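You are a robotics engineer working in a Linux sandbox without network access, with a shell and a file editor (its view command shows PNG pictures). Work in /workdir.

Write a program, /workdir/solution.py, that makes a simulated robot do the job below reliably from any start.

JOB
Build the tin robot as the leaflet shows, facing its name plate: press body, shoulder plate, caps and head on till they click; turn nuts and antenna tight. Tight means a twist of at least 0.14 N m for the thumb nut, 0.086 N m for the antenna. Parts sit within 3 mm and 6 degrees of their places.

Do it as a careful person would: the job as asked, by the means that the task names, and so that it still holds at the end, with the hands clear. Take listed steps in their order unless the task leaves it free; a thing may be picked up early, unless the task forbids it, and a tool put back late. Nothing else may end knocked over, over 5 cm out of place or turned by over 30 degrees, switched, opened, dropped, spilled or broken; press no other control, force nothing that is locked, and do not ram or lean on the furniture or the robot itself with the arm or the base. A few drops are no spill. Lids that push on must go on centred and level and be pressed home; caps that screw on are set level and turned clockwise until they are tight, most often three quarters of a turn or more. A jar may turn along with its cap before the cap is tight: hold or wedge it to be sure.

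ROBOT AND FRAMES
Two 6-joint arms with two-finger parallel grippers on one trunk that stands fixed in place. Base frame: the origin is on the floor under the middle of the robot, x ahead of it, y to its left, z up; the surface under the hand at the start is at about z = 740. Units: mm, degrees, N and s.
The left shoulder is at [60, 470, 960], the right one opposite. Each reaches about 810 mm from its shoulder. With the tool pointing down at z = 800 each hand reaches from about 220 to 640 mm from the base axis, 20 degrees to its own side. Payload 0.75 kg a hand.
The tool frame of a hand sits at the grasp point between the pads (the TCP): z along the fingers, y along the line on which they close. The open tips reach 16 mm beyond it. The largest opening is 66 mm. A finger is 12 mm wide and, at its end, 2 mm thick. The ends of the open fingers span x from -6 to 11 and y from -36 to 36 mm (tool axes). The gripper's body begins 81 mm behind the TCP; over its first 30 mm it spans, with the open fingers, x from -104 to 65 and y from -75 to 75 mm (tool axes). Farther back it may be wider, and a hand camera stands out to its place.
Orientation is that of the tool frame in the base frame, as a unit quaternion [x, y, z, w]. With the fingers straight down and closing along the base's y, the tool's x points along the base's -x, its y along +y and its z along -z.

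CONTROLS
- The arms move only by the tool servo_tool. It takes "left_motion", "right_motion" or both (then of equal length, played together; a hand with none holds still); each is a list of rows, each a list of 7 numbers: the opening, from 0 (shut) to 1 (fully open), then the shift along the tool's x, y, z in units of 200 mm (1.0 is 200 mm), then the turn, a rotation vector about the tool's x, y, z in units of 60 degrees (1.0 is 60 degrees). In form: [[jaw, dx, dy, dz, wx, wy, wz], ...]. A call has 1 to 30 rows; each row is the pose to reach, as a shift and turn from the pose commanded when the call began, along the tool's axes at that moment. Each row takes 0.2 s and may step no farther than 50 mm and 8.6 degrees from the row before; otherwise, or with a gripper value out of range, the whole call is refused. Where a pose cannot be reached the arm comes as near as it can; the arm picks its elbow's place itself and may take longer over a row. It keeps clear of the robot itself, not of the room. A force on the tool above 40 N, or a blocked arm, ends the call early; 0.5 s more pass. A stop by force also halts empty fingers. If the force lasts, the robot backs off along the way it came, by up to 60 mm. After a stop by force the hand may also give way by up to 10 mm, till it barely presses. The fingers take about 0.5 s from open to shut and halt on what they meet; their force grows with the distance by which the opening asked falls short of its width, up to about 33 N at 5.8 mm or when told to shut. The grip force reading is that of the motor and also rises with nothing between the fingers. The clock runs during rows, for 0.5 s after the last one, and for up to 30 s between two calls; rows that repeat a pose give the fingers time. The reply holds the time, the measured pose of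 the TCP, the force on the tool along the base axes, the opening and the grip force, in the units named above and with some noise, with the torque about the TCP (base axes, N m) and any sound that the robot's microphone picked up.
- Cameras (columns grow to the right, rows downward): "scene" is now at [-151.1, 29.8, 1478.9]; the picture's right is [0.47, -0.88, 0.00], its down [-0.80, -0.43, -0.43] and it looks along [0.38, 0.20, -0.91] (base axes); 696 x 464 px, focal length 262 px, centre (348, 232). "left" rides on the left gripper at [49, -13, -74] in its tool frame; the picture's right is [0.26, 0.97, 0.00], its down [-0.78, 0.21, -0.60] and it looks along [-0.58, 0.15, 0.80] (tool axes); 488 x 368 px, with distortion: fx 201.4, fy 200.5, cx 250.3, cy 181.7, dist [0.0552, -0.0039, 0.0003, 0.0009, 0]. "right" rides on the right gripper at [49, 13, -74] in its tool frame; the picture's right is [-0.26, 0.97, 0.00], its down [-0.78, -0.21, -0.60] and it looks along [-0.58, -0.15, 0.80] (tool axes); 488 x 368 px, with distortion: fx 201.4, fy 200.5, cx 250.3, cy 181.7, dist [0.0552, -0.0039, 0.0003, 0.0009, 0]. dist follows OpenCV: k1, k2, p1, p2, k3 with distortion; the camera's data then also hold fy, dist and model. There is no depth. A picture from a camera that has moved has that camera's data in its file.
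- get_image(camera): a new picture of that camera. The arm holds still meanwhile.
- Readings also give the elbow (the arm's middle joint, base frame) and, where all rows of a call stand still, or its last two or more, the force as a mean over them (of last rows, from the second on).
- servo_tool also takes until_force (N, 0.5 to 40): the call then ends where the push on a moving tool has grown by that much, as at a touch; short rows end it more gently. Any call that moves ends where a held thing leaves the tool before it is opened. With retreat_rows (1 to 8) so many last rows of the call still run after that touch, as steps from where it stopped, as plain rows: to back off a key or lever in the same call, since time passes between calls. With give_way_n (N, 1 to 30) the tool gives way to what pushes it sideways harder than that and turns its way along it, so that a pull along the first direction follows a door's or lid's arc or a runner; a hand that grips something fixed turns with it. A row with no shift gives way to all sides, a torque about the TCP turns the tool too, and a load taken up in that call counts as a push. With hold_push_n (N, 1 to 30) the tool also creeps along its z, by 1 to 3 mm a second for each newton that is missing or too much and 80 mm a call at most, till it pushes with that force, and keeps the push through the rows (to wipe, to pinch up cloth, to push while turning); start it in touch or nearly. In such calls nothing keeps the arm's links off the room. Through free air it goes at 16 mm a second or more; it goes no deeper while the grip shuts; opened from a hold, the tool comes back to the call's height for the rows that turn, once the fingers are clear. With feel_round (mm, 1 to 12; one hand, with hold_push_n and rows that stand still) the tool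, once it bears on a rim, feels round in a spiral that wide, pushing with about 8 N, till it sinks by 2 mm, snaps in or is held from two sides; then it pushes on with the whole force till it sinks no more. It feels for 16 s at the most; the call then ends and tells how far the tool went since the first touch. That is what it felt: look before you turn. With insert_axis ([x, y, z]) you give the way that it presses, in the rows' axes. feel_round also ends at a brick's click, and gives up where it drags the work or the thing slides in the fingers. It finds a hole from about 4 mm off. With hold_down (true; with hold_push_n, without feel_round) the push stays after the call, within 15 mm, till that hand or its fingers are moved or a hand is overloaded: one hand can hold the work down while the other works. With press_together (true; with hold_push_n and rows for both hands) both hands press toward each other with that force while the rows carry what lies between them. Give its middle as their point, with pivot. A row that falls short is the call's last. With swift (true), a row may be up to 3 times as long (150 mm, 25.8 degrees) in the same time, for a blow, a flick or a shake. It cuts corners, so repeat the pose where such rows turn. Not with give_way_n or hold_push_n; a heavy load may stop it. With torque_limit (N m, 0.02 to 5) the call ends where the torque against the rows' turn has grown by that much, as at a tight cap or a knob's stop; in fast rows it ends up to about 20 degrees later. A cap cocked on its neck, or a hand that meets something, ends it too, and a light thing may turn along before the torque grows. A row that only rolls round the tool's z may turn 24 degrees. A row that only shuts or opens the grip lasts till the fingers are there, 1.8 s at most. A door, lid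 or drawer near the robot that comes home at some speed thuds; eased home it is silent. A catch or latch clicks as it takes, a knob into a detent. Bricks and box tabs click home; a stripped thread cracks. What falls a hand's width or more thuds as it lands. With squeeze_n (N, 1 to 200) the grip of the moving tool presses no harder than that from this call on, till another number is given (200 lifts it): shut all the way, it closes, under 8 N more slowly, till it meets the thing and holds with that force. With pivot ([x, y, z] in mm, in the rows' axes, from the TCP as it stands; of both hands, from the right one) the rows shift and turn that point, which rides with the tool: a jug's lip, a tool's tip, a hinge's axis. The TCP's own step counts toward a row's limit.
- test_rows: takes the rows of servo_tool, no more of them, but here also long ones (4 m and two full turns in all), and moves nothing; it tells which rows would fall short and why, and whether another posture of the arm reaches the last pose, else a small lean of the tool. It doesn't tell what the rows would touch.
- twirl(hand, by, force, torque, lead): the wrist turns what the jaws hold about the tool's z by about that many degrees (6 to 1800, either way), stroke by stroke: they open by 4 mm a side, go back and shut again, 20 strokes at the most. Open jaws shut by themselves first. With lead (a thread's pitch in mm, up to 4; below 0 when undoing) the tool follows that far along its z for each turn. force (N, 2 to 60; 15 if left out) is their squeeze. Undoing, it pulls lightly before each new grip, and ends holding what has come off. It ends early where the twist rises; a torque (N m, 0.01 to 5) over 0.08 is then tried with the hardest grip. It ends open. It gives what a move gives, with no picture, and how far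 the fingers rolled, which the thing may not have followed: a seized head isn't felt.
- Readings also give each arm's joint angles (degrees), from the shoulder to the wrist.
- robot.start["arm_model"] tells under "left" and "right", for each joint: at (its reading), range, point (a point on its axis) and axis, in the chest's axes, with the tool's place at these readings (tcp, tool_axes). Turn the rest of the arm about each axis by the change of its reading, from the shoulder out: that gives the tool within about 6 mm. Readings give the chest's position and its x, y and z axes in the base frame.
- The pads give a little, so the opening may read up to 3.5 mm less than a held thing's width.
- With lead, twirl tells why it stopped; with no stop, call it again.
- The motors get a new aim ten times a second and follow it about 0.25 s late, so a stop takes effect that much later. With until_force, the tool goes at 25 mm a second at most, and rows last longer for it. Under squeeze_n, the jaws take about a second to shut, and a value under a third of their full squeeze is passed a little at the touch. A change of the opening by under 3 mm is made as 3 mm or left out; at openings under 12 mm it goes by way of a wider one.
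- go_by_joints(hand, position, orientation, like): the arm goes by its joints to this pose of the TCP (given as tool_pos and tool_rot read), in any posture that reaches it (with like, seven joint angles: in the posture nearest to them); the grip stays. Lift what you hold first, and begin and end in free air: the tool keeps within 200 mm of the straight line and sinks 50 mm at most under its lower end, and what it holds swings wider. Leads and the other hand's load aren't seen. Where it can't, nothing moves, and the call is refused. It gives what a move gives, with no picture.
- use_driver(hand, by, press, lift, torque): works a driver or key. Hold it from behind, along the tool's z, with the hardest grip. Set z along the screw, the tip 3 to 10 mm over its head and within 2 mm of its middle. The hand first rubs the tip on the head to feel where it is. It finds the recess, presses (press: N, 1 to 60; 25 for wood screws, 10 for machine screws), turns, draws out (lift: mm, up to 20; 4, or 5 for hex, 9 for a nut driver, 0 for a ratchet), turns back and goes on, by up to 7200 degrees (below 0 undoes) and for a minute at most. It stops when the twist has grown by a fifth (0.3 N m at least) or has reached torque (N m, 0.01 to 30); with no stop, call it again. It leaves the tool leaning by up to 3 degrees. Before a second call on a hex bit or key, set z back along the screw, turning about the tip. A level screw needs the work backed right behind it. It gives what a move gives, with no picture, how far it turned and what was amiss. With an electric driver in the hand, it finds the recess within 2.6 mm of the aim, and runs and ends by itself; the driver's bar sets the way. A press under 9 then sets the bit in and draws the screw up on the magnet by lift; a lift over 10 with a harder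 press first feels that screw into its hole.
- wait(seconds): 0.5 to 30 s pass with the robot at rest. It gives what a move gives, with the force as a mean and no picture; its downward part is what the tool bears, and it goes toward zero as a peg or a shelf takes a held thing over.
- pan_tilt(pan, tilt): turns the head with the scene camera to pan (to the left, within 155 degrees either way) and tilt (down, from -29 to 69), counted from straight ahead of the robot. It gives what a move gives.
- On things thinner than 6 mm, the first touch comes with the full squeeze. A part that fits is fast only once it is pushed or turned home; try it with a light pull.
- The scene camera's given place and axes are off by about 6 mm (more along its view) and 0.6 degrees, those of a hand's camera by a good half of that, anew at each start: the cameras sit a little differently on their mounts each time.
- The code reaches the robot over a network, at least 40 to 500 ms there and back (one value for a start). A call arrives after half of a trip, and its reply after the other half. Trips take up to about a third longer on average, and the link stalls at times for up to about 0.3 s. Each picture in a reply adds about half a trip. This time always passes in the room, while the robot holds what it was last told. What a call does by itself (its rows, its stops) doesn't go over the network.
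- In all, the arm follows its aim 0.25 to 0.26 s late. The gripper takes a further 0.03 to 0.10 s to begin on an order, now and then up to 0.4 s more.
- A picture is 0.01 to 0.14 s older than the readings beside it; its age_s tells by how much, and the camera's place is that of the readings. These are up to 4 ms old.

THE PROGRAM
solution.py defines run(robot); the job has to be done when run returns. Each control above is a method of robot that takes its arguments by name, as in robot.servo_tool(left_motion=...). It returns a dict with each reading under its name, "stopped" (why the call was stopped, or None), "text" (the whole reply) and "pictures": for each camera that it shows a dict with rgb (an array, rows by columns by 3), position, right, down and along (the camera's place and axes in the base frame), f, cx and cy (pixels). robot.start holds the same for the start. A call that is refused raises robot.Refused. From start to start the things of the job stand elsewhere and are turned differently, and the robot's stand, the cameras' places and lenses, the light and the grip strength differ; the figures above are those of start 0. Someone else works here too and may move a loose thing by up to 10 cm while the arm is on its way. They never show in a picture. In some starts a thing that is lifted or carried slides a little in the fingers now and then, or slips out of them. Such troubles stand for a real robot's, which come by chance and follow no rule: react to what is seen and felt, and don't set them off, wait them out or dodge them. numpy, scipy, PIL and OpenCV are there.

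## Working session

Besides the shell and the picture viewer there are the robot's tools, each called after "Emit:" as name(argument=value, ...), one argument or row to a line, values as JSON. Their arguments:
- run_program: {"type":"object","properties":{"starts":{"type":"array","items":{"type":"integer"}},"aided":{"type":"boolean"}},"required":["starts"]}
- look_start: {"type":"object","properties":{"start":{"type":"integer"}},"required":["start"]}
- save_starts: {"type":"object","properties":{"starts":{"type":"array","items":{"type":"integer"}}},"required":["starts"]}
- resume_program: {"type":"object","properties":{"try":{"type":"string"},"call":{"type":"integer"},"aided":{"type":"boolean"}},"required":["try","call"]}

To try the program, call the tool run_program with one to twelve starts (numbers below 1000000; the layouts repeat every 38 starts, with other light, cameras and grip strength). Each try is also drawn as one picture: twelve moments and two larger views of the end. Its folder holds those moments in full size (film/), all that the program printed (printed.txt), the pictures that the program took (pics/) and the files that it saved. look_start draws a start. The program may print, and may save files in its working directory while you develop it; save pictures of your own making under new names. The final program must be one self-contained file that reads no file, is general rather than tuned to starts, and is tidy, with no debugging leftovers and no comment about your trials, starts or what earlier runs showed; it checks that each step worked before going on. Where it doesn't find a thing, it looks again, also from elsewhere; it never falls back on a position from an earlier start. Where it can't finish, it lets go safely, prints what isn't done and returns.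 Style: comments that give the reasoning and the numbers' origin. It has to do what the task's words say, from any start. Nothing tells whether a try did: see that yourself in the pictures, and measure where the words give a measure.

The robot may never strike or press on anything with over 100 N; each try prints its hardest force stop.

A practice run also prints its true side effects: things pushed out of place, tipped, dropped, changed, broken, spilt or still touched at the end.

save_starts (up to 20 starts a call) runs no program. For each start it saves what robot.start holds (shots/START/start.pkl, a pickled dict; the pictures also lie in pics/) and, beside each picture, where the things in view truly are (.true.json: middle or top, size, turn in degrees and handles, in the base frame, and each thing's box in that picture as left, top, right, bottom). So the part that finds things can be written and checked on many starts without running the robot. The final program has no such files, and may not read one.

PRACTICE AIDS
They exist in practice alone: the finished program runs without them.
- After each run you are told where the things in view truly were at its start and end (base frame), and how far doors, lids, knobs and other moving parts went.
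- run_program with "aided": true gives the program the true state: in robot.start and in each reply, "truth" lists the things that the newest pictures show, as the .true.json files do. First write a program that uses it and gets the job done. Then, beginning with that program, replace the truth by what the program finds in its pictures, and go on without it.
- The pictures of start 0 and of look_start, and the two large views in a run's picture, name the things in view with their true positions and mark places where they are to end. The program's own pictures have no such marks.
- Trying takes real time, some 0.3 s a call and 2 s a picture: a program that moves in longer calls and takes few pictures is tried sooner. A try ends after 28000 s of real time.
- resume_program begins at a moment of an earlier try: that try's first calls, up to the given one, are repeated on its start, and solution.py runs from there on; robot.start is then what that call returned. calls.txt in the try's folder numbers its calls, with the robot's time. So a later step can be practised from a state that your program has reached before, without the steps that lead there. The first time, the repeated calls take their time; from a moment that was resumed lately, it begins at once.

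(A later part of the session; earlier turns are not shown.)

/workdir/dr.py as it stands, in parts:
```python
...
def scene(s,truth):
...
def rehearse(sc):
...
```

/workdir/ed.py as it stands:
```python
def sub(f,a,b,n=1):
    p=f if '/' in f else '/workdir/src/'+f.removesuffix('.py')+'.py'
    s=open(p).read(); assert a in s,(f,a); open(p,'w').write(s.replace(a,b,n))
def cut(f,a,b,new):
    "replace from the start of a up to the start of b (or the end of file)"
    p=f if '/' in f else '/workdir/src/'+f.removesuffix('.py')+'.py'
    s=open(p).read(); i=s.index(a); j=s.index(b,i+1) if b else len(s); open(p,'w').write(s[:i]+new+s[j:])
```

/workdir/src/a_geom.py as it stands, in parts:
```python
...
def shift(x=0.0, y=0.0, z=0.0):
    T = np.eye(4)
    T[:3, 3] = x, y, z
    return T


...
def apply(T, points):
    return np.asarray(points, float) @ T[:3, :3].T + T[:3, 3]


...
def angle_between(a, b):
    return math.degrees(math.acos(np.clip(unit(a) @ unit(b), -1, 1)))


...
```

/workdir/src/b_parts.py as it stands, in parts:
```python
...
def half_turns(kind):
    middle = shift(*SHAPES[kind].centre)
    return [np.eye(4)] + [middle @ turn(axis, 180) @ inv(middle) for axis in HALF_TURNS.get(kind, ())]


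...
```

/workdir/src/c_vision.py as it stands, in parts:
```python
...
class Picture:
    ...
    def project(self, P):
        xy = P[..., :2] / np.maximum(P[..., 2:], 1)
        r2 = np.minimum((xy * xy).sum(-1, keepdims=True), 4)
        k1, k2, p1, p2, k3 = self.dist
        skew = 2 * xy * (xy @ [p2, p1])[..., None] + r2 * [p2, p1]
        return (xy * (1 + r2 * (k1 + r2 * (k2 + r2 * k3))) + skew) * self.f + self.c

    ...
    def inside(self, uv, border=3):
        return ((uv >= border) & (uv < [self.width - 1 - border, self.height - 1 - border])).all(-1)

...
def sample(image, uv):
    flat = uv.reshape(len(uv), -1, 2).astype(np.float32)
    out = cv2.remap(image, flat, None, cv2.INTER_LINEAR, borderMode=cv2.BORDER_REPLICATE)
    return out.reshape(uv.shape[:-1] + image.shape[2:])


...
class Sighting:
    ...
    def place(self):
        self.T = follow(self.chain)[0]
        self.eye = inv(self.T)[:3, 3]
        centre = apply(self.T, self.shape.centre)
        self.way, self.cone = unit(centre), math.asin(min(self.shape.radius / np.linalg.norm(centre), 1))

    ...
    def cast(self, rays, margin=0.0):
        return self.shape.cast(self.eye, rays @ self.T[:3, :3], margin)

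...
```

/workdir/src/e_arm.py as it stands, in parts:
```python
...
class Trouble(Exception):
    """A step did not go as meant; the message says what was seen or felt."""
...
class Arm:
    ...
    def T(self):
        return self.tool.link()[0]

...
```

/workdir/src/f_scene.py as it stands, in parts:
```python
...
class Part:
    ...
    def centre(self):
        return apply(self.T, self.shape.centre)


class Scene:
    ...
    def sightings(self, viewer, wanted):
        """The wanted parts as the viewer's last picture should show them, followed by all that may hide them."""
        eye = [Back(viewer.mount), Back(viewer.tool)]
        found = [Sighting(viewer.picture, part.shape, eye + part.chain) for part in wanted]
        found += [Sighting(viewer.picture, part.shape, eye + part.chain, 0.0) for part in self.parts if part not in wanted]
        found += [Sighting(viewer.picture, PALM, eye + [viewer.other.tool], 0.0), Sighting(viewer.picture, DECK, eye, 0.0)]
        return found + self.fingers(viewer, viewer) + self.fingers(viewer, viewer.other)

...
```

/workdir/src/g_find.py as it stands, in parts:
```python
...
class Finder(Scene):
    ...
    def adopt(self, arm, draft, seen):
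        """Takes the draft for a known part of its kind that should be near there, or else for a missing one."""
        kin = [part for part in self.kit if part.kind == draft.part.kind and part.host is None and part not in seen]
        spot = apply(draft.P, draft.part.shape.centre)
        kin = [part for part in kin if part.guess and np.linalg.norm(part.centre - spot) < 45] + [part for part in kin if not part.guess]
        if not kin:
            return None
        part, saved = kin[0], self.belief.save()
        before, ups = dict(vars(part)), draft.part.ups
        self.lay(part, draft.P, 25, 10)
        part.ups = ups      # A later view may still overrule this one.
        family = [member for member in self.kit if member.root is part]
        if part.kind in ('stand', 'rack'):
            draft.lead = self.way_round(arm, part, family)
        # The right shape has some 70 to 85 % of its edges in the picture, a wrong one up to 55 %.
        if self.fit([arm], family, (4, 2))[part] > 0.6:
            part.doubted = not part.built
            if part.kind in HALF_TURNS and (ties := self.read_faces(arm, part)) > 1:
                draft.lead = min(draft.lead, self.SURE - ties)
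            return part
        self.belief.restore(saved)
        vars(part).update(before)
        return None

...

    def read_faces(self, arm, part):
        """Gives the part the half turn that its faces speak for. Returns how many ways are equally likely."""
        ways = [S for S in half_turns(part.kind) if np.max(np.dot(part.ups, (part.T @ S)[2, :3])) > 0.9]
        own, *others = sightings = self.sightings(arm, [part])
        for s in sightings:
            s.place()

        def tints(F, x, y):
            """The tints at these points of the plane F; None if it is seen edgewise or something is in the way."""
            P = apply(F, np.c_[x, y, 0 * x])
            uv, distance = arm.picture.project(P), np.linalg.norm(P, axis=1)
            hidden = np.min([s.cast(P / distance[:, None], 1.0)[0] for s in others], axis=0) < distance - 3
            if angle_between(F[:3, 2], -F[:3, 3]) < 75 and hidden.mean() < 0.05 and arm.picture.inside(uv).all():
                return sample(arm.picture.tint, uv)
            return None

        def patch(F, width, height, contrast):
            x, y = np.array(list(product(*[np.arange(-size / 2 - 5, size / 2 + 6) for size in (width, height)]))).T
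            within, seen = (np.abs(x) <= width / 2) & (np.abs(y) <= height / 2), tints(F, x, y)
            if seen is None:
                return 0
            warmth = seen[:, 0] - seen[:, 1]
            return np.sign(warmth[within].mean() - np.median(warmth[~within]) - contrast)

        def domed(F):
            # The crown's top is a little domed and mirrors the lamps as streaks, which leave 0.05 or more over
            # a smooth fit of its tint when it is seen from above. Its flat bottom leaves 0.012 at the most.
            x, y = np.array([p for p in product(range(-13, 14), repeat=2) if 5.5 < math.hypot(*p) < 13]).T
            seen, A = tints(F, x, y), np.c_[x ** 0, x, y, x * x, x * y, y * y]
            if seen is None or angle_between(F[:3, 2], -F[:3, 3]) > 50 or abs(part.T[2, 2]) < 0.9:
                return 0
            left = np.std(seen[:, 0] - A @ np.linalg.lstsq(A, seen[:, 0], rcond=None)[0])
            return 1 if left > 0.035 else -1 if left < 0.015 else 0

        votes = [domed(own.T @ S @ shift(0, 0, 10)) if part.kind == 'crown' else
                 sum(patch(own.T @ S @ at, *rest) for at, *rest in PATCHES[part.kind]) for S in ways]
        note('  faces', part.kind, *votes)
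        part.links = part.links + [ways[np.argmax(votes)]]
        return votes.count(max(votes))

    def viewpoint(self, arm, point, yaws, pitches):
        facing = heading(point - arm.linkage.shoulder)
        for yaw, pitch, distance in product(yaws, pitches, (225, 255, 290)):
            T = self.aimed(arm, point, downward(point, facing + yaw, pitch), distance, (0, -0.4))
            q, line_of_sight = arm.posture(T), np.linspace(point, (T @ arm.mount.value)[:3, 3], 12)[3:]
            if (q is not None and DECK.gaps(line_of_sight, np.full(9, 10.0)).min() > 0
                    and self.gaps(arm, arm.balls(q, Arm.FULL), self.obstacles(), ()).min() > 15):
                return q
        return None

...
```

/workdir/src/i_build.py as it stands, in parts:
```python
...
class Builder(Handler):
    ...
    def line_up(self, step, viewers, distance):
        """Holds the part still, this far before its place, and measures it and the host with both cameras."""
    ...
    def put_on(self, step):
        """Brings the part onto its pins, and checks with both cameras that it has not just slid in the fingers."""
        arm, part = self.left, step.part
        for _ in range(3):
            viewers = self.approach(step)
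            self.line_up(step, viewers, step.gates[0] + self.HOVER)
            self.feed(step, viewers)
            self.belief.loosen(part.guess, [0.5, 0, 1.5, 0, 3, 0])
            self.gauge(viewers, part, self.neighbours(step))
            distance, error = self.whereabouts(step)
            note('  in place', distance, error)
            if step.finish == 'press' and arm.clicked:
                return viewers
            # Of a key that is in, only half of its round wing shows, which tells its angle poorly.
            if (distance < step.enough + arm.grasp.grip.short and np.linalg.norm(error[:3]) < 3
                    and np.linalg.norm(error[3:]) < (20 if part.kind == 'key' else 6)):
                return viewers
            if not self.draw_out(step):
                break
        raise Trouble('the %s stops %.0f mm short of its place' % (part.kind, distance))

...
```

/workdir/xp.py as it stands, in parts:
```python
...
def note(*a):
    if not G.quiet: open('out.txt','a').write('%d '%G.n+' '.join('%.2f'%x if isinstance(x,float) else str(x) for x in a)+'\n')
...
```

```bash
cd /workdir && cat src/h_handle.py
```

```text
# ---------------------------------------------------------------------------
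# Picking parts up and setting them down, till the left hand holds one as it is to go on.
# ---------------------------------------------------------------------------

PAD = np.array([3.0, 0.0, 12.2])    # The middle of the pads in the tool's axes, 4 mm from the fingertips.
STEEPEST = 56                       # With more lean than this, the cameras come down to the table.


class Grip:
    """Two faces to take a part by. A grip that isn't `final` only serves to move or turn the part.

    A `flat` grip is for a thin part that has fallen over: the fingertips' corners take it by its edges.
    With it, the part has to be let go `short` of its place, as the fingers are in the way."""

    def __init__(self, centre, axis, width, final=True, room=22.0, pad=PAD, flat=False, short=0.0):
        self.centre, self.axis, self.width, self.final = np.array(centre, float), axis, width, final
        self.room, self.pad, self.flat, self.short = room, pad, flat, short


ON_AXIS = PAD * [0, 1, 1]           # What is to be twirled has to sit on the wrist's axis.
GRIPS = {
    # A rod slips out of the narrow fingertips when the stand is slid, so it is taken 16 mm deeper, and aslant.
    'stand': [Grip((s * 22, 6, 41), X, 5.6, room=14, pad=PAD - 16 * Z) for s in BOTH],
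    'foot': [Grip((0, 0, 9), Y, 56.4), Grip((0, 0, 9), X, 31.4, False)],
    'leg': [Grip((0, 0, 36), X, 24), Grip((0, 0, 41), X, 24, False, pad=PAD + 1.5 * Z)],
    'hip': [Grip((0, 0, 9.8), Y, 45.1, room=12), Grip((0, 0, 2.5), Y, 56, False)],
    'nut': [Grip((0, 0, 8.5), X, 19.4, pad=ON_AXIS), Grip((0, 0, 5.5), X, 19.4, False)],
    # The body lies on its only side that is narrow enough for the fingers, so it is turned by a side wall.
    'body': [Grip((0, 0, 62), Y, 56)] + [Grip((x, y, z), X, 4, False, 18) for y, z, x in product((-12, 12), (66, 6), (-38, 38))],
    'motor': [Grip((0, 0, 30), X, 35.2), Grip((0, 0, 30), Y, 25.3), Grip((0, 0, 17), X, 35.2, False),
              Grip((0, 0, 17), Y, 25.3, False)],
    # Held at the outer end of its wing, the key leaves room for a hand that leans over the body.
    'key': [Grip((2, 0, 4), Y, 3.8), Grip((6, 0, 9), Y, 3.8), Grip((0, 0, 10), X, 25.4, room=14, flat=True, short=12)],
    'panel': [Grip((0, 0, 30), Y, 3.8), Grip((0, 0, 29), X, 55.8, flat=True)],
    'shoulder': [Grip((0, 0, 29), Y, 11.8), Grip((0, 0, 29), X, 11.8)],
    'arm': [Grip((0, 0, 8.5), X, 20.8), Grip((0, -30, 8), X, 14.3, False)],
    'cap': [Grip((0, 0, 6.5), X, 21)],
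    'ring': [Grip((0, 0, 6), X, 29.8)],
    # The pads have to cover the head's round ears, or they slide off them.
    # Lying, it can also be taken by its top and bottom, above its rod.
    'head': [Grip((0, 0, 28), Y, 41.6), Grip((0, 0, 20.3), X, 53.8, False, pad=PAD - 5 * Z)]
    + [Grip((*spot, 18.5), Z, 37, False) for spot in ((0, 11), (0, -11), (12, 0), (-12, 0))],
    'crown': [Grip((0, 0, 6), X, 31.4), Grip((0, 0, 3.5), X, 31.4, False)],
    'antenna': [Grip((0, 0, 8.5), X, 17.4, pad=ON_AXIS)],
}


class Grasp:
    """A grip with a direction for the hand; H is the tool's pose in the part's frame.

    The hand is spun about the part's z, skewed off the faces, and tilted about the line that it shuts on.
    A slewed grasp is also turned off the faces about the direction `up`; it only serves to fetch a far part nearer."""

    def __init__(self, grip, spin, tilt, skew=0, slew=0, up=Z, room=None):
        self.grip, self.spin, self.tilt, self.skew, self.slew = grip, spin, tilt, skew, slew
        pole = X if grip.axis is Z else Z
        self.across = turn(pole, spin)[:3, :3] @ grip.axis
        axes = turn(up, slew)[:3, :3] @ np.c_[np.cross(self.across, -pole), self.across, -pole]
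        self.H = pose(grip.centre, axes) @ turn(X, skew) @ turn(Y, tilt) @ shift(*-grip.pad)
        self.gape = min(grip.width / math.cos(slew * RAD) + (room or grip.room) + 0.3 * abs(slew), Arm.FULL)


@cache
def grasps(kind):
    spins = range(0, 360, ROUND if REPEAT.get(kind) == ROUND or kind == 'stand' else 180)
    # What stands in the rack can't be turned, but has some play in its slot; a skew gives 20 mm more reach.
    skews = (0, -6, 6) if kind in RACKED else (0,)
    tilts = [*range(-170, 181, 10), -55, -45, 45, 55]
    options = (Grasp(grip, spin, tilt, skew) for grip in GRIPS[kind] for spin in spins for tilt in tilts for skew in skews
               if not grip.flat or abs(tilt) >= 40 and not skew)

    def fits(grasp):
        balls = moved(grasp.H, hand_balls(grasp.gape))
        return SHAPES[kind].gaps(balls[:, :3], balls[:, 3]).min() >= 0

    return list(filter(fits, options))


class Handler(Finder):
    BACK = 45.0     # The hand looks from this far before a grasp, and leaves by as much.

    def tool_for(self, P, grasp):
        """The tool's pose for a grasp, lifted where a fingertip would come within 1.3 mm of the table."""
        T = P @ grasp.H
        lowest = apply(T, [(x, y * grasp.grip.width / 2, 16.2) for x in (-1.3, 8.6) for y in BOTH])[:, 2].min()
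        return raised(T, np.clip(TABLE_Z + 1.3 - lowest, 0, 7 if grasp.grip.flat else 3))

    def room(self, arm, part, P, grasp, obstacles):
        """The readings for a grasp of the part at P, and the least gap on the way in; None if it can't be done."""
        T = self.tool_for(P, grasp)
        q = arm.posture(T)
        if q is None:
            return None
        way = [q] + [arm.posture(U, q, 2.0) for U in (T @ shift(0, 0, -20), T @ shift(0, 0, -self.BACK), raised(T, 30))]
        if any(p is None for p in way):
            return None
        gape = grasp.gape
        balls = np.concatenate([arm.balls(p, gape) for p in way[:3]])
        if balls[:, 2].min() < TABLE_Z + 1.5 or part.shape.gaps(apply(inv(P), balls[:, :3]), balls[:, 3]).min() < 0:
            return None
        balls = np.r_[balls, arm.balls(way[3], grasp.grip.width)]
        # The fingertips may come close to the table; for this test they are lifted off it.
        balls[:, 2] = np.maximum(balls[:, 2], np.where(balls[:, 3] < 5, TABLE_Z + 12, 0))
        gap = self.gaps(arm, balls, obstacles, ()).min()
        return (q, gap) if gap > 2.5 else None

    def holds(self, arm, part, P, obstacles, options):
        """Yields those of the grasps that the arm can take the part by, with their costs; upright and near ones first."""
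        if not options:
            return
        tools = P @ np.array([g.H for g in options])
        wrists = tools[:, :3, 3] - tools[:, :3, 2] * arm.linkage.hand - arm.linkage.shoulder
        lean, span = np.degrees(np.arccos(np.clip(-tools[:, 2, 2], -1, 1))), np.linalg.norm(wrists, axis=1)
        # The camera is best on the shoulder's side of the hand, where the wrist's roll is in its middle.
        roll = np.abs(wrap(np.degrees(np.arctan2(-tools[:, 1, 0], -tools[:, 0, 0]) - np.arctan2(wrists[:, 1], wrists[:, 0]))))
        costs = lean + 0.1 * roll + 0.3 * np.maximum(span - 560, 0) + 0.2 * np.maximum(300 - span, 0)
        costs += [6 * abs(grasp.skew) + abs(grasp.slew) + 3 * GRIPS[part.kind].index(grasp.grip)
                  + 100 * grasp.grip.flat for grasp in options]
        # Chance keeps a grasp that has failed from being tried over and over.
        costs += 25 * part.misses * np.random.random(len(options))
        for k in np.argsort(costs):
            if lean[k] < STEEPEST and span[k] < 605 and abs(tools[k, 2, 1]) < 0.2:
                found = self.room(arm, part, P, options[k], obstacles)
                if found:
                    yield costs[k] + 3 * max(10 - found[1], 0), options[k]

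    def best_holds(self, arm, part, obstacles, options, count=8):
        return sorted(islice(self.holds(arm, part, part.T, obstacles, options), count), key=lambda hold: hold[0])

    def spots(self, part, arm, obstacles):
        """Free places on the table for the part: near it, and well within the left arm's reach."""
        grid = np.stack(np.meshgrid(np.arange(200, 720, 15.0), np.arange(-600, 850, 15.0)), -1).reshape(-1, 2)
        radius = np.linalg.norm(np.sort(part.shape.high - part.shape.low)[1:]) / 2
        grid = grid[self.beyond_table(grid) < -min(radius, 35) - 20]
        P, gaps = np.c_[grid, np.full(len(grid), TABLE_Z + 10)], np.full(len(grid), 30.0)
        for T, shape in obstacles:
            gaps = np.minimum(gaps, shape.gaps(apply(inv(T), P), np.full(len(P), radius)))
        reach, own = (np.linalg.norm(grid - a.linkage.shoulder[:2], axis=1) for a in (self.left, arm))
        costs = (0.15 * np.linalg.norm(grid - part.centre[:2], axis=1) - 2 * gaps + np.maximum(reach - 520, 0)
                 + 0.5 * np.maximum(320 - reach, 0) + 0.3 * np.maximum(own - 560, 0) + 0.6 * np.maximum(self.beyond_table(grid) + 90, 0))
        chosen = []
        for k in np.argsort(costs):
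            if gaps[k] > 10 and own[k] < 720 and all(np.linalg.norm(grid[k] - spot) > 35 for spot in chosen):
                chosen.append(grid[k])
                if len(chosen) == 30:
                    break
        return chosen

    def places(self, arm, part, grasp, up, spot, obstacles):
        """Yields the poses in which the arm can set the part down from this grasp, with `up` upward."""
        if grasp.H[:3, 2] @ up > -math.cos(STEEPEST * RAD):
            return
        options = []
        for yaw in range(0, 360, 20):
            P = shift(*spot) @ turn(Z, yaw) @ resting(part.shape, up)
            T = P @ grasp.H
            if np.linalg.norm(T[:3, 3] - T[:3, 2] * arm.linkage.hand - arm.linkage.shoulder) < 605:
                q = arm.posture(T)
                if q is not None:
                    options.append((abs(q[3]) + 0.3 * abs(q[5]) + 2 * max(45 - q[2], 0) + max(30 - q[4], 0), yaw, P))
        for _, _, P in sorted(options)[:10]:
            found = self.room(arm, part, P, grasp, obstacles)
            if found and found[1] > 6:
                yield P

    def next_move(self, part, finals, keep_out=(), ignored=()):
        """The arm and the grasp for the part's next move, and where to set it down (None: it stays in the hand).

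        `finals` are the grasps that the part can go on with. With `keep_out`, it only has to leave those shapes.
        Returns None if no move gains anything."""
        obstacles = self.obstacles([part, part.host, *ignored])
        if not keep_out:
            for _, grasp in self.best_holds(self.left, part, obstacles, finals):
                return self.left, grasp, None
        up, later, every = part.T[2, :3], self.obstacles([part]) + list(keep_out), grasps(part.kind)
        righting = [grasp for grasp in every if grasp.H[2, 2] < -math.cos(52 * RAD)]

        def upright(grasp, lean=40):
            # Where the hand would have to lean by over 45 degrees, the part is set down aslant and rocks upright.
            way = -grasp.H[:3, 2]
            return turn(np.cross(Z, way), angle_between(way, Z) - lean)[:3, 2] if way[2] < 0.7 else Z

        def can(arms, P, options):
            return any(next(self.holds(arm, part, P, later, options), None) for arm in arms)

        def nearer(P):
            reach, was = (np.linalg.norm((T[:3, 3] - self.left.linkage.shoulder)[:2]) for T in (P, part.T))
            return up[2] < 0.9 or bool(keep_out) or reach < was - 40 or can([self.left], P, every[::7]) and not can([self.left], part.T, every)

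        # In the order of how much a move gains: which grasps serve, which way is up then, and what must hold there.
        aims = [(righting, upright, lambda P: can([self.left], P, finals)), (righting, upright, nearer)]
        if part.kind in RACKED and up[2] < 0.9:
            aims = [(every, lambda grasp: up, lambda P: can([self.left], P, finals))]
        if up[2] < -0.5:
            # What lies upside down is first set on its side; what can't stand there, aslant on an edge, to tip upright.
            lean = 40 if any(abs(rest[2]) < 0.2 for rest in RESTS[part.kind]) else 52
            aims.append(([g for g in every if 0.5 < g.H[2, 2] < 0.65], lambda grasp: upright(grasp, lean), lambda P: True))
        if up[2] < 0.9:
            aims.append((every, lambda grasp: up, lambda P: can(self.arms, P, righting)))
        slewed = (Grasp(g.grip, g.spin, g.tilt, 0, slew, up) for g in every for slew in (0, -15, 15, -30, 30, -45, 45)
                  if abs(g.across @ up) < 0.1 and g.H[:3, 2] @ up < -0.5 and (part.kind not in RACKED or not slew) and part.host is None)
        aims.append((slewed, lambda grasp: up, lambda P: can(self.arms, P, righting)))
        for options, upward, serves in aims:
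            options = list(options)
            picks = [(cost, arm, grasp) for arm in self.arms for cost, grasp in self.best_holds(arm, part, obstacles, options)]
            # A hand that leans reaches farther, so such grasps are tried too, after the best.
            picks += [(cost + 100, arm, grasp) for arm in self.arms for cost, grasp in
                      self.best_holds(arm, part, obstacles, [g for g in options if abs(g.tilt) >= 30], 4)]
            spots = {arm: self.spots(part, arm, later) for arm in {pick[1] for pick in picks}}
            for first, last in ((0, 4), (4, 30)):
                for _, arm, grasp in sorted(picks, key=lambda pick: pick[0]):
                    for spot in spots[arm][first:last]:
                        tries = 1 if REPEAT.get(part.kind) == ROUND and upward(grasp) is Z else 5
                        for P in islice(self.places(arm, part, grasp, upward(grasp), spot, later), tries):
                            if serves(settled(part.shape, P)):
                                return arm, grasp, P
        return None

    def sight(self, arm, part, search):
        """Measures a part from where the hand is. One that was slid or rocked upright may have turned by some 20 degrees."""
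        self.belief.loosen(part.guess, [1, 1, 0, 0, 0, 1.5] if part.host is None else np.full(6, 0.3))
        together = [part] + [other for other in self.parts if other.root is part.root and other is not part]
        arm.shoot()
        start = self.belief.save()
        for angle in (0, -12, 12, -24, 24) if part.host is None else (0,):
            if angle:
                self.belief.restore(start)
                self.belief.loosen(part.guess, [10, 10, 0, 0, 0, 6])
                part.guess.move([0, 0, 0, 0, 0, angle])
            # Close up, half of the stand's edges are lost in what its rods mirror.
            if self.fit([arm], together, (8, 4, 2), 24 if angle else search)[part] > (0.65 if angle else FOUND + 0.1 * (not part.built)):
                break
        else:
            if part.built and part.host:
                raise Trouble('the %s is not seen in its place' % part.kind)
            self.seek(arm, part)
        part.doubted = False

    def close_on(self, arm, part, grasp):
        """Grips the part. Returns False, with the hand still empty, if the part isn't where it was."""
        planned, grip = part.T, grasp.grip
        self.park(arm.other)
        self.travel(arm, arm.posture(self.tool_for(planned, grasp) @ shift(0, 0, -self.BACK), None, 0.5), Arm.FULL)
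        for search in (24, 0, 0):
            before = part.T
            self.sight(arm, part, search)
            T = self.tool_for(part.T, grasp)
            if np.linalg.norm(part.centre - apply(planned, part.shape.centre)) > 25:
                part.misses = 0         # Someone has moved it, which is not the grasp's fault.
                return False
            if not self.room(arm, part, part.T, grasp, self.obstacles([part, part.host])):
                return False
            change = to_step(inv(before) @ part.T)
            if np.linalg.norm(change[:3]) < 3 and np.linalg.norm(change[3:]) < 6:
                break
            arm.glide(T @ shift(0, 0, -35))
        part.ups = RESTS[part.kind]
        # On a part that lies flat, the fingertips brush the table.
        T = raised(T, -2 * grip.flat)
        arm.land(T @ shift(0, 0, -30), T, 5, grasp.gape, not grip.flat)
        miss = to_step(inv(T) @ arm.T)
        note('  grasp miss', miss, arm.force, arm.bias)
        if miss[2] < -4 - grip.flat:
            arm.glide(T @ shift(0, 0, -self.BACK))
            raise Trouble('the fingers met something on the way to the %s' % part.kind)
        arm.grip(0)
        for height in (2, 4):
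            # Fingers that stay too wide have caught a wider step of the part, just below the grip.
            if arm.opening > grip.width + 1.5 and not grasp.slew and not grip.flat:
                note('  too wide', arm.opening)
                arm.grip(grasp.gape)
                arm.land(raised(T, height + 8), raised(T, height), 3)
                arm.grip(0)
        # The pads give, so the opening reads up to 3.5 mm under the width.
        if not max(grip.width - 5, 0.3) < arm.opening < (grasp.gape - 3 if grasp.slew else grip.width + 1.5):
            width = arm.opening
            arm.grip(grasp.gape)
            arm.glide(arm.T @ shift(0, 0, -self.BACK))
            raise Trouble('the fingers shut to %.1f mm on the %s' % (width, part.kind))
        return True

    def pick(self, arm, part, grasp):
        part.misses += 1
        if not self.close_on(arm, part, grasp):
            return False
        # The shutting fingers centre the part and square it up.
        held, grip = inv(arm.T) @ part.T, grasp.grip
        middle, across = apply(held, grip.centre), held[:3, :3] @ grasp.across
        squared = turn(np.cross(across, Y), angle_between(across, Y) * (0.6 if grasp.slew and grip.width > 5 else 1))
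        held = shift(middle[0], 0, middle[2]) @ squared @ shift(*-middle) @ held
        self.put(part, arm, held, [1.2, 0.3, 0.8, 1.5, 2, 1], grip.pad)
        arm.grasp, arm.stops, arm.failures = grasp, 0, 0
        arm.glide(raised(arm.T, 30), step=10)
        self.gauge([arm], part)
        part.misses = 0
        return True

    def empty(self, arm):
        width = arm.grasp.grip.width
        return arm.opening < max(min(width - 6, 0.7 * width), 0.3)

    def gauge(self, viewers, part, beside=(), enough=0.62):
        """Measures how the part sits in the hand. Till `enough` of its edges are found, it tries slides and swings."""
        arm = part.host
        if self.empty(arm):
            raise Trouble('the %s has left the fingers' % part.kind)
        if arm.grasp.slew:
            return
        for viewer in viewers:
            viewer.shoot()
        self.belief.loosen(part.guess, [0.6, 0.1, 0.6, 0.5, 1, 0.3])
        start, results = self.belief.save(), []
        slides = [(0, 0, 0)] + [(x, z, a) for a in (0, -12, 12) for x, z in ((0, 4), (4, 2), (-4, 2), (0, 8), (0, -4))]
        for x, z, angle in slides:
            self.belief.restore(start)
            if results:
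                self.belief.loosen(part.guess, [2, 0.5, 2, 2, 6, 2])
                part.guess.move([x, 0, z, 0, angle, 0])
            results.append((self.fit(viewers, [part, *beside], (8, 4, 2))[part], self.belief.save()))
            if results[-1][0] > enough:
                break
            if len(results) == 1 and part in self.hidden:
                return
        found, best = max(results, key=lambda result: result[0] + 0.08 * (result is results[0]))
        self.belief.restore(best)
        note('  in hand', to_step(arm.grasp.H @ inv(arm.T) @ part.T), arm.opening)
        # Against a background of its own colour a part shows few edges, so one that was seen before is given more credit.
        if found < (0.75 * FOUND if beside else FOUND):
            raise Trouble('the %s is not seen in the fingers' % part.kind)

    def let_go(self, arm, gape, back):
        """Opens the fingers and draws them back, or else up."""
        arm.grip(gape)
        ways = [arm.T @ shift(0, 0, -back), raised(arm.T, back), arm.T @ shift(0, 0, -back / 2)]
        arm.glide(next((T for T in ways if arm.posture(T, arm.q, 1.0) is not None), ways[-1]), step=12)

    def lowered(self, arm, P):
        """The part's pose P, turned about the upright so that the hand keeps the heading that was planned for it."""
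        M = P @ arm.grasp.H @ inv(arm.T) @ arm.held.T @ inv(P)
        middle = shift(*apply(P, arm.held.shape.centre))
        return middle @ turn(Z, heading([M[0, 0] + M[1, 1], M[1, 0] - M[0, 1]])) @ inv(middle) @ P

    def feel_down(self, arm):
        """Lowers a part that sits in the fingers nobody knows how, till it keeps the soft arm from following."""
        top, part = arm.T, arm.held
        for depth in range(4, 60, 4):
            arm.glide(raised(top, -depth), step=4)
            if arm.T[2, 3] > top[2, 3] - depth + 3:
                break
        note('  felt down', depth, arm.force)
        self.lose(part)
        self.let_go(arm, arm.opening + 20, self.BACK)

    def set_down(self, arm, P):
        part = arm.held
        self.park(arm.other)
        start = arm.posture(raised(self.lowered(arm, P) @ inv(part.T) @ arm.T, 25), None, 0.5)
        if start is None:
            raise Trouble('the %s can not be set down as it is held' % part.kind)
        self.travel(arm, start)
        try:
            self.gauge([arm], part)
        except Trouble:
            if not self.empty(arm):
                self.feel_down(arm)
            raise
        P = self.lowered(arm, P)
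        T = P @ inv(part.T) @ arm.T
        # It is aimed 1 mm into the table, so that the part surely stands before the fingers open.
        arm.land(raised(T, 15), raised(T, -1), 3, free=False)
        note('  set down miss', to_step(inv(T) @ arm.T), arm.force)
        P = shift(*((part.centre - apply(P, part.shape.centre)) * [1, 1, 0])) @ P
        self.lay(part, settled(part.shape, P), 2, 3)
        self.let_go(arm, arm.grasp.gape, self.BACK)
        # What was held askew has swung in the fingers, what can't stand has tipped over, and a thin part may have.
        if part.kind in RACKED:
            part.ups = RESTS[part.kind]
        if (arm.grasp.slew or 0.17 < part.T[2, 2] < 0.9
                or part.kind in RACKED and self.look([arm], [part], reaches=(8, 4, 2), search=12)[part] < 0.58):
            point = part.centre
            self.lose(part)
            self.inspect(point)
            if not part.guess:
                raise Trouble('the %s was not seen again after it was set down' % part.kind)

    def put_away(self, arm):
        """Sets down what the hand holds, with as little turning as may be. If that has failed twice,
        the part is lowered by feel: over a free spot if there is a way to one, or else where it is."""
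        part, obstacles = arm.held, self.obstacles()
        spots, arm.grasp = self.spots(part, arm, obstacles), copy(arm.grasp)
        arm.grasp.H, arm.failures = inv(part.T) @ arm.T, arm.failures + 1
        ups = sorted(RESTS[part.kind], key=lambda up: -up @ part.T[2, :3])
        for up, spot in product(ups, spots[arm.failures - 1:] if arm.failures < 3 else []):
            for P in self.places(arm, part, arm.grasp, up, spot, obstacles):
                return self.set_down(arm, P)
        height = TABLE_Z + 30 + max(self.load(arm)[:, 2].max(), 16)
        postures = (arm.posture(downward([*spot, height], heading(spot - arm.linkage.shoulder[:2]))) for spot in spots)
        for q in islice((q for q in postures if q is not None), 2):
            if self.route(arm, q) is not None:
                self.travel(arm, q)
                break
        part.misses = 2
        self.feel_down(arm)

    def shove(self, point, radius):
        """Pushes a thing that can't be made out or gripped with the fingertips, so that it comes to lie in the open."""
        obstacles, options = self.obstacles(), []
        for arm, yaw in product(self.arms, range(0, 360, 30)):
            frame = shift(*point[:2], TABLE_Z) @ turn(Z, yaw)
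            end = apply(frame, [[30 + radius, 0, 10]])
            if arm.held or self.beyond_table(end[0]) > -40:
                continue
            crowded = -min(shape.gaps(apply(inv(T), end), np.array([radius]))[0] for T, shape in obstacles)
            # Chance keeps a second try from being the same as the first.
            cost = 2 * crowded + 0.3 * abs(np.linalg.norm(end - arm.linkage.shoulder) - 480) + 30 * np.random.random()
            # The fingertips pass 6 mm over the table, or as far over the stand's plate.
            for height, half, pitch, lean in product((6, 21), (0, 180), (0, -20, 20, -40, 40), (0, -25, 25)):
                hand = shift(0, 0, height) @ turn(X, lean) @ downward(np.zeros(3), half, pitch) @ shift(-3.6, 0, -16.2)
                path = [frame @ shift(x, 0, z) @ hand for x, z in ((-radius - 12, 60), (-radius - 12, 0), (0, 0), (30, 0), (20, 60))]
                options.append((cost + abs(pitch) + abs(lean) + 3 * height, arm, path))
        for _, arm, path in sorted(options, key=lambda option: option[0]):
            way = [arm.posture(T) for T in path]
            if all(q is not None and np.abs(q - way[0]).max() < 50 for q in way) and all(
                    self.gaps(arm, arm.balls(q, 12), obstacles, ()).min() > 2 for q in way):
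                note('shove', arm.side, point, path[3][:3, 3] - path[2][:3, 3], path[2][:3, 2:])
                self.park(arm.other)
                self.travel(arm, way[0], 12)
                arm.glide(*path[1:], step=8)
                return

    def loose(self):
        return [part for part in self.parts if part.host is None and not part.built and part.kind != 'rack']

    def upright_grasps(self, part):
        return [g for g in grasps(part.kind) if g.grip.final and not g.tilt]

    def make_room(self, part, finals, keep_out):
        """Moves away a loose neighbour that keeps the hands from the part. Returns False if there is none."""
        others = [other for other in self.loose() if other is not part]
        move = self.next_move(part, finals, keep_out, others)
        hands_room = [(shift(*part.centre[:2], TABLE_Z), Shape(rod(360, 0, 100, BLACK)))]
        for other in others if move else []:
            if not self.room(move[0], part, part.T, move[1], [(other.T, other.shape)]):
                note('blocker', other.kind, other.centre)
                self.fetch(other, self.upright_grasps(other), [*keep_out, *hands_room], False)
                return True
        return False

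    def fetch(self, part, finals, keep_out=(), may_clear=True):
        """Moves the part till the left hand holds it by a final grasp, or till it has left the shapes `keep_out`."""
        for _ in range(8):
            stubborn = part.misses > 2 and part.host is None
            move = None if stubborn else self.next_move(part, finals, keep_out)
            if move is None:
                if may_clear and not stubborn and self.make_room(part, finals, keep_out):
                    continue
                if part.host is None:
                    self.lose(part)
                    self.shove(part.whence, part.shape.radius)
                    part.misses = 0
                raise Trouble('no hand can get at the %s' % part.kind)
            arm, grasp, place = move
            note('move', part.kind, arm.side, grasp.grip.centre, grasp.spin, grasp.tilt, grasp.slew, part.centre, place is not None and place[:3, 3])
            if self.pick(arm, part, grasp):
                if place is None:
                    return
                self.set_down(arm, place)
                if keep_out:
                    return
        raise Trouble('the %s could not be brought to hand' % part.kind)
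```

```bash
cd /workdir && cat > /tmp/p2.py <<'EOF'
from ed import *
cut('g_find',"    def read_faces(self, arm, part):","    def viewpoint(",'''    def read_faces(self, arm, part):
        """Gives the part the half turn that its faces speak for. Returns the turns that are still as likely."""
        ways = [S for S in half_turns(part.kind) if np.max(np.dot(part.ups, (part.T @ S)[2, :3])) > 0.9]
        own, *others = sightings = self.sightings(arm, [part])
        for s in sightings:
            s.place()

        def tints(F, points, steepest):
            """Those of the points in the plane F that the camera sees, and their tints."""
            P = apply(F, np.c_[points, np.zeros(len(points))])
            uv, distance = arm.picture.project(P), np.linalg.norm(P, axis=1)
            nearest = np.min([s.cast(P / distance[:, None], 2.0)[0] for s in others], axis=0)
            seen = (nearest > distance - 1) & arm.picture.inside(uv) & (angle_between(F[:3, 2], -F[:3, 3]) < steepest)
            return points[seen], sample(arm.picture.tint, uv)[seen]

        def patch(F, width, height, contrast):
            points, tint = tints(F, np.array(list(product(*[np.arange(-5 - s / 2, 6 + s / 2) for s in (width, height)]))), 75)
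            within, warmth = (np.abs(points) <= [width / 2, height / 2]).all(1), tint[:, 0] - tint[:, 1]
            if min(within.sum(), (~within).sum()) < 0.5 * width * height:
                return 0
            return np.sign(warmth[within].mean() - np.median(warmth[~within]) - contrast)

        def domed(F):
            # The crown's top is a little domed and mirrors the lamps as streaks. Seen from above, they leave 0.05
            # or more over a smooth fit of its tint; its flat bottom leaves 0.012 at the most.
            face = np.array([p for p in product(range(-13, 14), repeat=2) if 5.5 < math.hypot(*p) < 13])
            points, tint = tints(F, face, 50)
            if len(points) < 0.95 * len(face) or abs(part.T[2, 2]) < 0.9:
                return 0
            A = np.c_[np.ones(len(points)), points, points ** 2, points.prod(1)]
            left = np.std(tint[:, 0] - A @ np.linalg.lstsq(A, tint[:, 0], rcond=None)[0])
            return 1 if left > 0.035 else -1 if left < 0.015 else 0

        votes = [domed(own.T @ S @ shift(0, 0, 10)) if part.kind == 'crown' else
                 sum(patch(own.T @ S @ at, *rest) for at, *rest in PATCHES[part.kind]) for S in ways]
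        note('  faces', part.kind, *votes)
        part.links = part.links + [ways[np.argmax(votes)]]
        return [S for S, vote in zip(ways, votes) if vote == max(votes)]

''')
sub('g_find',"(ties := self.read_faces(arm, part)) > 1","(ties := len(self.read_faces(arm, part))) > 1")
sub('i_build',"""            self.line_up(step, viewers, step.gates[0] + self.HOVER)
""","""            self.line_up(step, viewers, step.gates[0] + self.HOVER)
            # A click can't be undone, so the faces get a last look from the side.
            if part.kind in PATCHES and not np.allclose(self.read_faces(viewers[-1], part)[0], np.eye(4)):
                raise Trouble('the %s is held the wrong way round' % part.kind)
""")
EOF
python /tmp/p2.py; cat > e12.py <<'EOF'
from dr import *
sc=scene(24,0)
print([(p.kind,p.centre.round(),p.T[2,:3].round(1)) for p in sc.parts if p.host is None])
print(sc.fixtures[1][0][:3,3], sc.table)
print(rehearse(sc))
EOF
python e12.py; grep -n "def posture" -A32 src/e_arm.py
```

```text
[('stand', array([440., -43., 791.]), array([-0.,  0.,  1.])), ('foot', array([271., 235., 748.]), array([0., 0., 1.])), ('foot', array([529.,  81., 748.]), array([ 0., -0.,  1.])), ('leg', array([ 334., -173.,  763.]), array([-0., -0.,  1.])), ('leg', array([549., 304., 763.]), array([-0.,  0.,  1.])), ('hip', array([384., 483., 746.]), array([ 0., -0.,  1.])), ('nut', array([424., 112., 747.]), array([-0.,  0.,  1.])), ('nut', array([541.,  16., 747.]), array([ 0., -0.,  1.])), ('body', array([348., 314., 768.]), array([-0.,  1., -0.])), ('motor', array([349., 180., 757.]), array([ 0., -0.,  1.])), ('rack', array([468., 222., 753.]), array([0., 0., 1.])), ('shoulder', array([ 405., -240.,  758.]), array([ 0., -0.,  1.])), ('arm', array([ 481., -465.,  748.]), array([-0.,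  0.,  1.])), ('arm', array([ 352., -525.,  748.]), array([0., 0., 1.])), ('cap', array([ 221., -330.,  748.]), array([-0.,  0.,  1.])), ('cap', array([ 214., -202.,  748.]), array([-0.,  0.,  1.])), ('ring', array([ 559., -347.,  745.]), array([0., 0., 1.])), ('head', array([ 324., -384.,  761.]), array([ 0.,  1., -0.])), ('crown', array([284., 107., 745.]), array([ 0., -0.,  1.])), ('antenna', array([621.,  40., 747.]), array([ 0. ,  1. , -0.1]))]
[ 622.57 -149.97  740.  ] [[    1.      -0.    -888.25]
 [   -1.       0.     176.46]
 [   -1.       0.03   199.64]
 [   -0.01     1.    -646.59]
 [    1.       0.01  -891.27]
 [    0.66     0.75 -1066.08]
 [   -0.99    -0.15    65.35]
 [   -0.45     0.89  -473.72]
 [   -0.04     1.    -637.55]
 [    0.       1.    -650.01]
 [    0.27     0.96  -857.48]
 [    0.02     1.    -660.9 ]
 [   -0.13    -0.99  -723.87]
 [   -0.52    -0.85  -545.08]
 [    0.76    -0.64 -1141.75]
 [    0.23    -0.97  -927.72]
 [   -0.01    -1.    -753.07]
 [    0.03    -1.    -778.96]
 [    0.01     1.    -655.02]
 [    0.01     1.    -652.99]]
('nutl motl crol DRAG | fool legr nutl bodl shor armr armr capr capr rinr hear ?antenna', ['SETUP no hand can get at the antenna'], 26)
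131:    def posture(self, T, near=None, spare=4.0):
132-        """The readings for a true pose, or None. The wrist stays bent one way, clear of its dead point,
133-        and the elbow keeps 16 degrees of bend; `spare` degrees are left to the joints' limits."""
134-        found = [q for q in self.tool.readings(T, spare) if q[4] > 4 + 2 * spare and abs(q[3]) < 110
135-                 and q[2] - self.linkage.kink > 8 + 2 * spare]
136-        if not found or near is not None and np.abs(found[0] - near).max() > 60:
137-            return None
138-        if T[0, 3] < 330 and T[2, 3] < 920:
139-            # The robot keeps the hand off its deck by the readings, and as if the fingers were wide open.
140-            balls = moved(self.linkage.tool(found[0]), hand_balls(self.FULL))
141-            if DECK.gaps(balls[:, :3], balls[:, 3]).min() < 3 + 1.5 * spare:
142-                return None
143-        return found[0]
144-
145-    def line(self, poses, step, near):
146-        """Readings along straight lines through true poses, `step` mm apart."""
147-        path = [near]
148-        for A, B in zip([poses[0]] + poses, poses):
149-            span = to_step(inv(A) @ B)
150-            n = math.ceil(max(np.linalg.norm(span[:3]) / step, np.linalg.norm(span[3:]) / min(6, 1 + step / 3), 1))
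151-            for k in range(1, n + 1):
152-                path.append(self.posture(blend(A, B, k / n), path[-1], 0.5))
153-                if path[-1] is None:
154-                    raise Trouble('a straight move is out of reach of the %s arm' % self.side)
155-        return path[1:]
156-
157-    def command(self, q, lean):
158-        """The command that brings the joints to rest at q, when they come from the sides that `lean` tells."""
159-        sag, drag = self.linkage.sag_and_drag(q)
160-        return q - sag + lean * drag - self.bias
161-
162-    def lose_aim(self):
163-        """After a call that set its own course, the command is taken to be where the arm would rest."""
```

```bash
cd /workdir && ls -d runs/*_start{24,62,100,138} 2>/dev/null; for d in runs/*_start62; do tail -3 $d/printed.txt; grep -n "shadowed\|move antenna\|leaflet\|found antenna" $d/out.txt; done; python -c "
import cv2
im=cv2.imread('shots/24/pics/000_scene.png'); cv2.imwrite('v/s24.png',cv2.resize(im,None,fx=2,fy=2,interpolation=cv2.INTER_CUBIC))"
```

```text
runs/067_start62
Trouble: the stand is not where it was.
The robot is built.
103:27   found antenna [ 404.79 -373.82  747.28] [-0.    0.99 -0.14] 170.73
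176:59 leaflet [ 619.71 -148.3 ]
897:914 move antenna right [0.  0.  8.5] 180 50 0 [ 403.5  -374.01  747.34] [308.43  13.02 741.21]
905:927 move antenna left [0.  0.  8.5] 135 0 0 [307.58  14.27 762.82] False
```

View /workdir/v/s24.png

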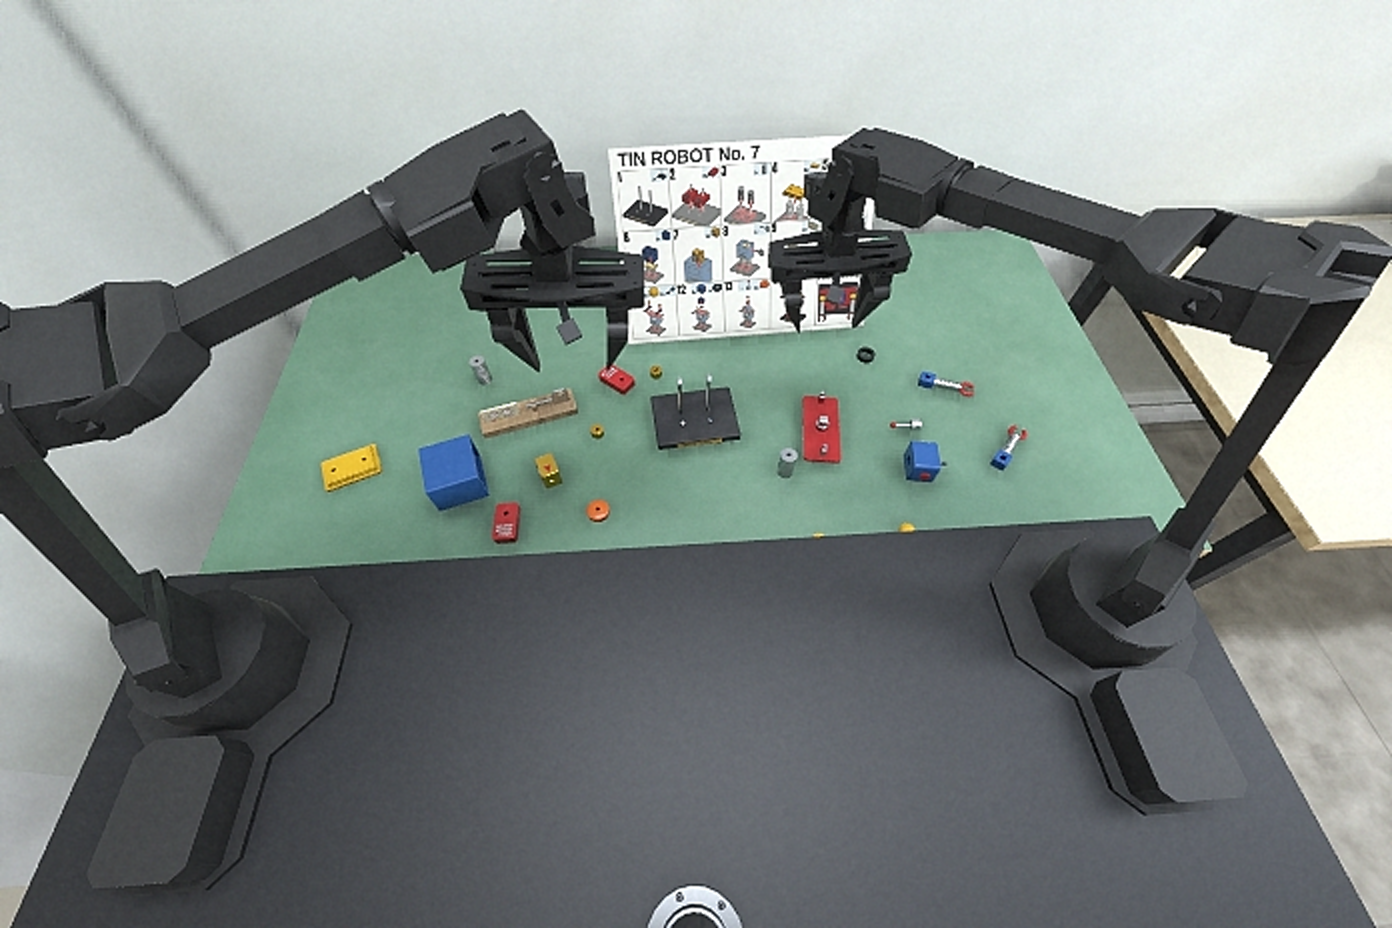

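```bash
cd /workdir && OMP_NUM_THREADS=1 python e7.py head,body,crown; cp devsol.py solution.py; cat devsol.py; cat sm.sh f.sh fin.py
```

```text
('body', 'flipped', 'FOUND ok') 25
('body', 'flipped', 'hunch ok') 17
('body', 'flipped', 'hunch wrong') 5
('body', 'flipped', 'none') 4
('body', 'lying', 'FOUND ok') 12
('body', 'lying', 'hunch ok') 8
('body', 'lying', 'hunch wrong') 9
('body', 'up', 'FOUND ok') 20
('body', 'up', 'hunch ok') 2
('body', 'up', 'hunch wrong') 19
('body', 'up', 'none') 10
('crown', 'flipped', 'FOUND ok') 34
('crown', 'flipped', 'hunch ok') 10
('crown', 'flipped', 'none') 3
('crown', 'up', 'FOUND ok') 28
('crown', 'up', 'hunch wrong') 20
('head', 'lying', 'FOUND ok') 31
('head', 'lying', 'hunch wrong') 1
('head', 'up', 'FOUND ok') 33
('head', 'up', 'hunch ok') 3
('head', 'up', 'hunch wrong') 13
('head', 'up', 'none') 2
import sys; sys.path.insert(0,'/workdir')
from xp import *
def run(robot):
    if robot.start['time_s']>1:
        exec(open('/workdir/resume.py').read(),dict(globals(),robot=Rec(robot))); return
    sc=Job(Rec(robot)); n=int(os.getcwd().split('start')[-1])
    if 4180<=n<4300:
        sc.attempt(lambda: sc.take_stock(sc.kit)); save(sc,'stock'); json.dump(list(G.every.values()),open('/workdir/lay/%d.json'%(n%38),'w'))
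        os.system('cp ck_%d.pkl /workdir/lay/%d.pkl; rm -f ck_*.pkl'%(G.n,n%38)); robot.pan_tilt(pan=150,tilt=-25); return
    if 1000<=n<2000:
        exec(open('/workdir/e4.py').read(),globals())
        K=['leg','cap','motor','foot','crown','arm','head','nut','antenna','hip','body','ring','shoulder']; k=(n*7)%13
        droptest(sc,(K[k:]+K[:k])*2,n)
    else:
        if 2000<=n<3000:
            old=Builder.press
            Builder.press=lambda s,step,T: None if s.left.held else old(s,step,T)
        if 5000<=n<6000:
            old=Builder.press
            Builder.press=lambda s,step,T: None if step.pushes<3 and step in (s.steps[7],s.steps[14],s.steps[17]) else old(s,step,T)
        old2=Job.carry_out; once=[]
        def hook(s,step):
            if 3000<=n<3500 and step.kind=='nut' and not once:
                once.append(1); p=s.choose(step); s.lay(p,p.T@shift(0,0,14)@UNDER); note('HOOK nut flipped in the model')
            if 3500<=n<3800 and step.kind=='shoulder' and not once:
                once.append(1); k=s.steps[9]; s.hover(k); s.take_hold(k); a=s.left; a.grip(0)
                a.glide(shift(*(s.goal(k)[:3,0]*75))@a.T,step=6); a.grip(30); a.glide(raised(a.T,60)); note('HOOK key dropped')
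            return old2(s,step)
        Job.carry_out=hook
        sc.run()
    note_stage(sc,'end'); report(sc)
#!/bin/bash
# summary of a batch
for d in /workdir/runs/$1_start*; do echo "== $(basename $d) $(grep -c 'CHECKPOINT done' $d/out.txt) steps; scrubs $(grep -c ' scrub 0.50' $d/out.txt) moves $(grep -c ' move ' $d/out.txt) real $(grep 'CHECKPOINT end' $d/out.txt | awk '{print $NF}')"
grep -h "TROUBLE\|EXCEPTION\| gone \|too wide\|nudged\|hunch\|shadowed\|REFUSED\|thud\|crack" $d/out.txt | sed 's/  */ /g; s/ real [0-9]*//; s/CHECKPOINT //' | cut -c1-130 | head -${2:-12}; grep -h "could not\|not clearly\|Giving" $d/printed.txt | cut -c1-100; [ -f $d/final.json ] && python /workdir/fin.py 2.3 $d | cut -c1-300; done
f () 
{ 
    awk -v a=$2 -v b=$3 '$1>=a && $1<=b' runs/070_start$1/out.txt | grep -v 'stops so far' | sed 's/  */ /g' | cut -c1-${4:-190}
}
from xp import *
def check(d):
    "errors of the built robot from final.json: worst part by distance and by angle"
    F=json.load(open(d+'/final.json')); st=[truth_pose(t)[1] for t in F if t['name']=='robot stand']
    if not st: return 'no stand'
    st=st[0]; places={'stand':st}; out=[]
    for k,h,seat,*_ in STEPS:
        G_=places[k]=places[h]@shift(*seat); c=apply(G_,SHAPES[k].centre)
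        C=[t for t in F if NAME.get(t['name'])==k]
        if not C: out.append((k,None,None,None)); continue
        t=min(C,key=lambda t:np.linalg.norm(t['centre']-c)); e=(t['centre']-c)@st[:3,:3]; rep=REPEAT.get(k,360)
        a=0 if rep==ROUND else wrap((t['yaw']-heading(st[:3,0]))*360/rep)*rep/360
        out.append((k,e,a,t['tilt']))
    return out
if __name__=='__main__':
  for d in sys.argv[2:]:
    o=check(d)
    print(d[-11:].strip('/'),o if isinstance(o,str) else ' | '.join('%s unseen'%k if e is None else '%s %s y%d t%d'%(k,e.round(1),a,t) for k,e,a,t in o if e is None or np.linalg.norm(e)>float(sys.argv[1]) or abs(a)>2.5 or t>2.5))
```

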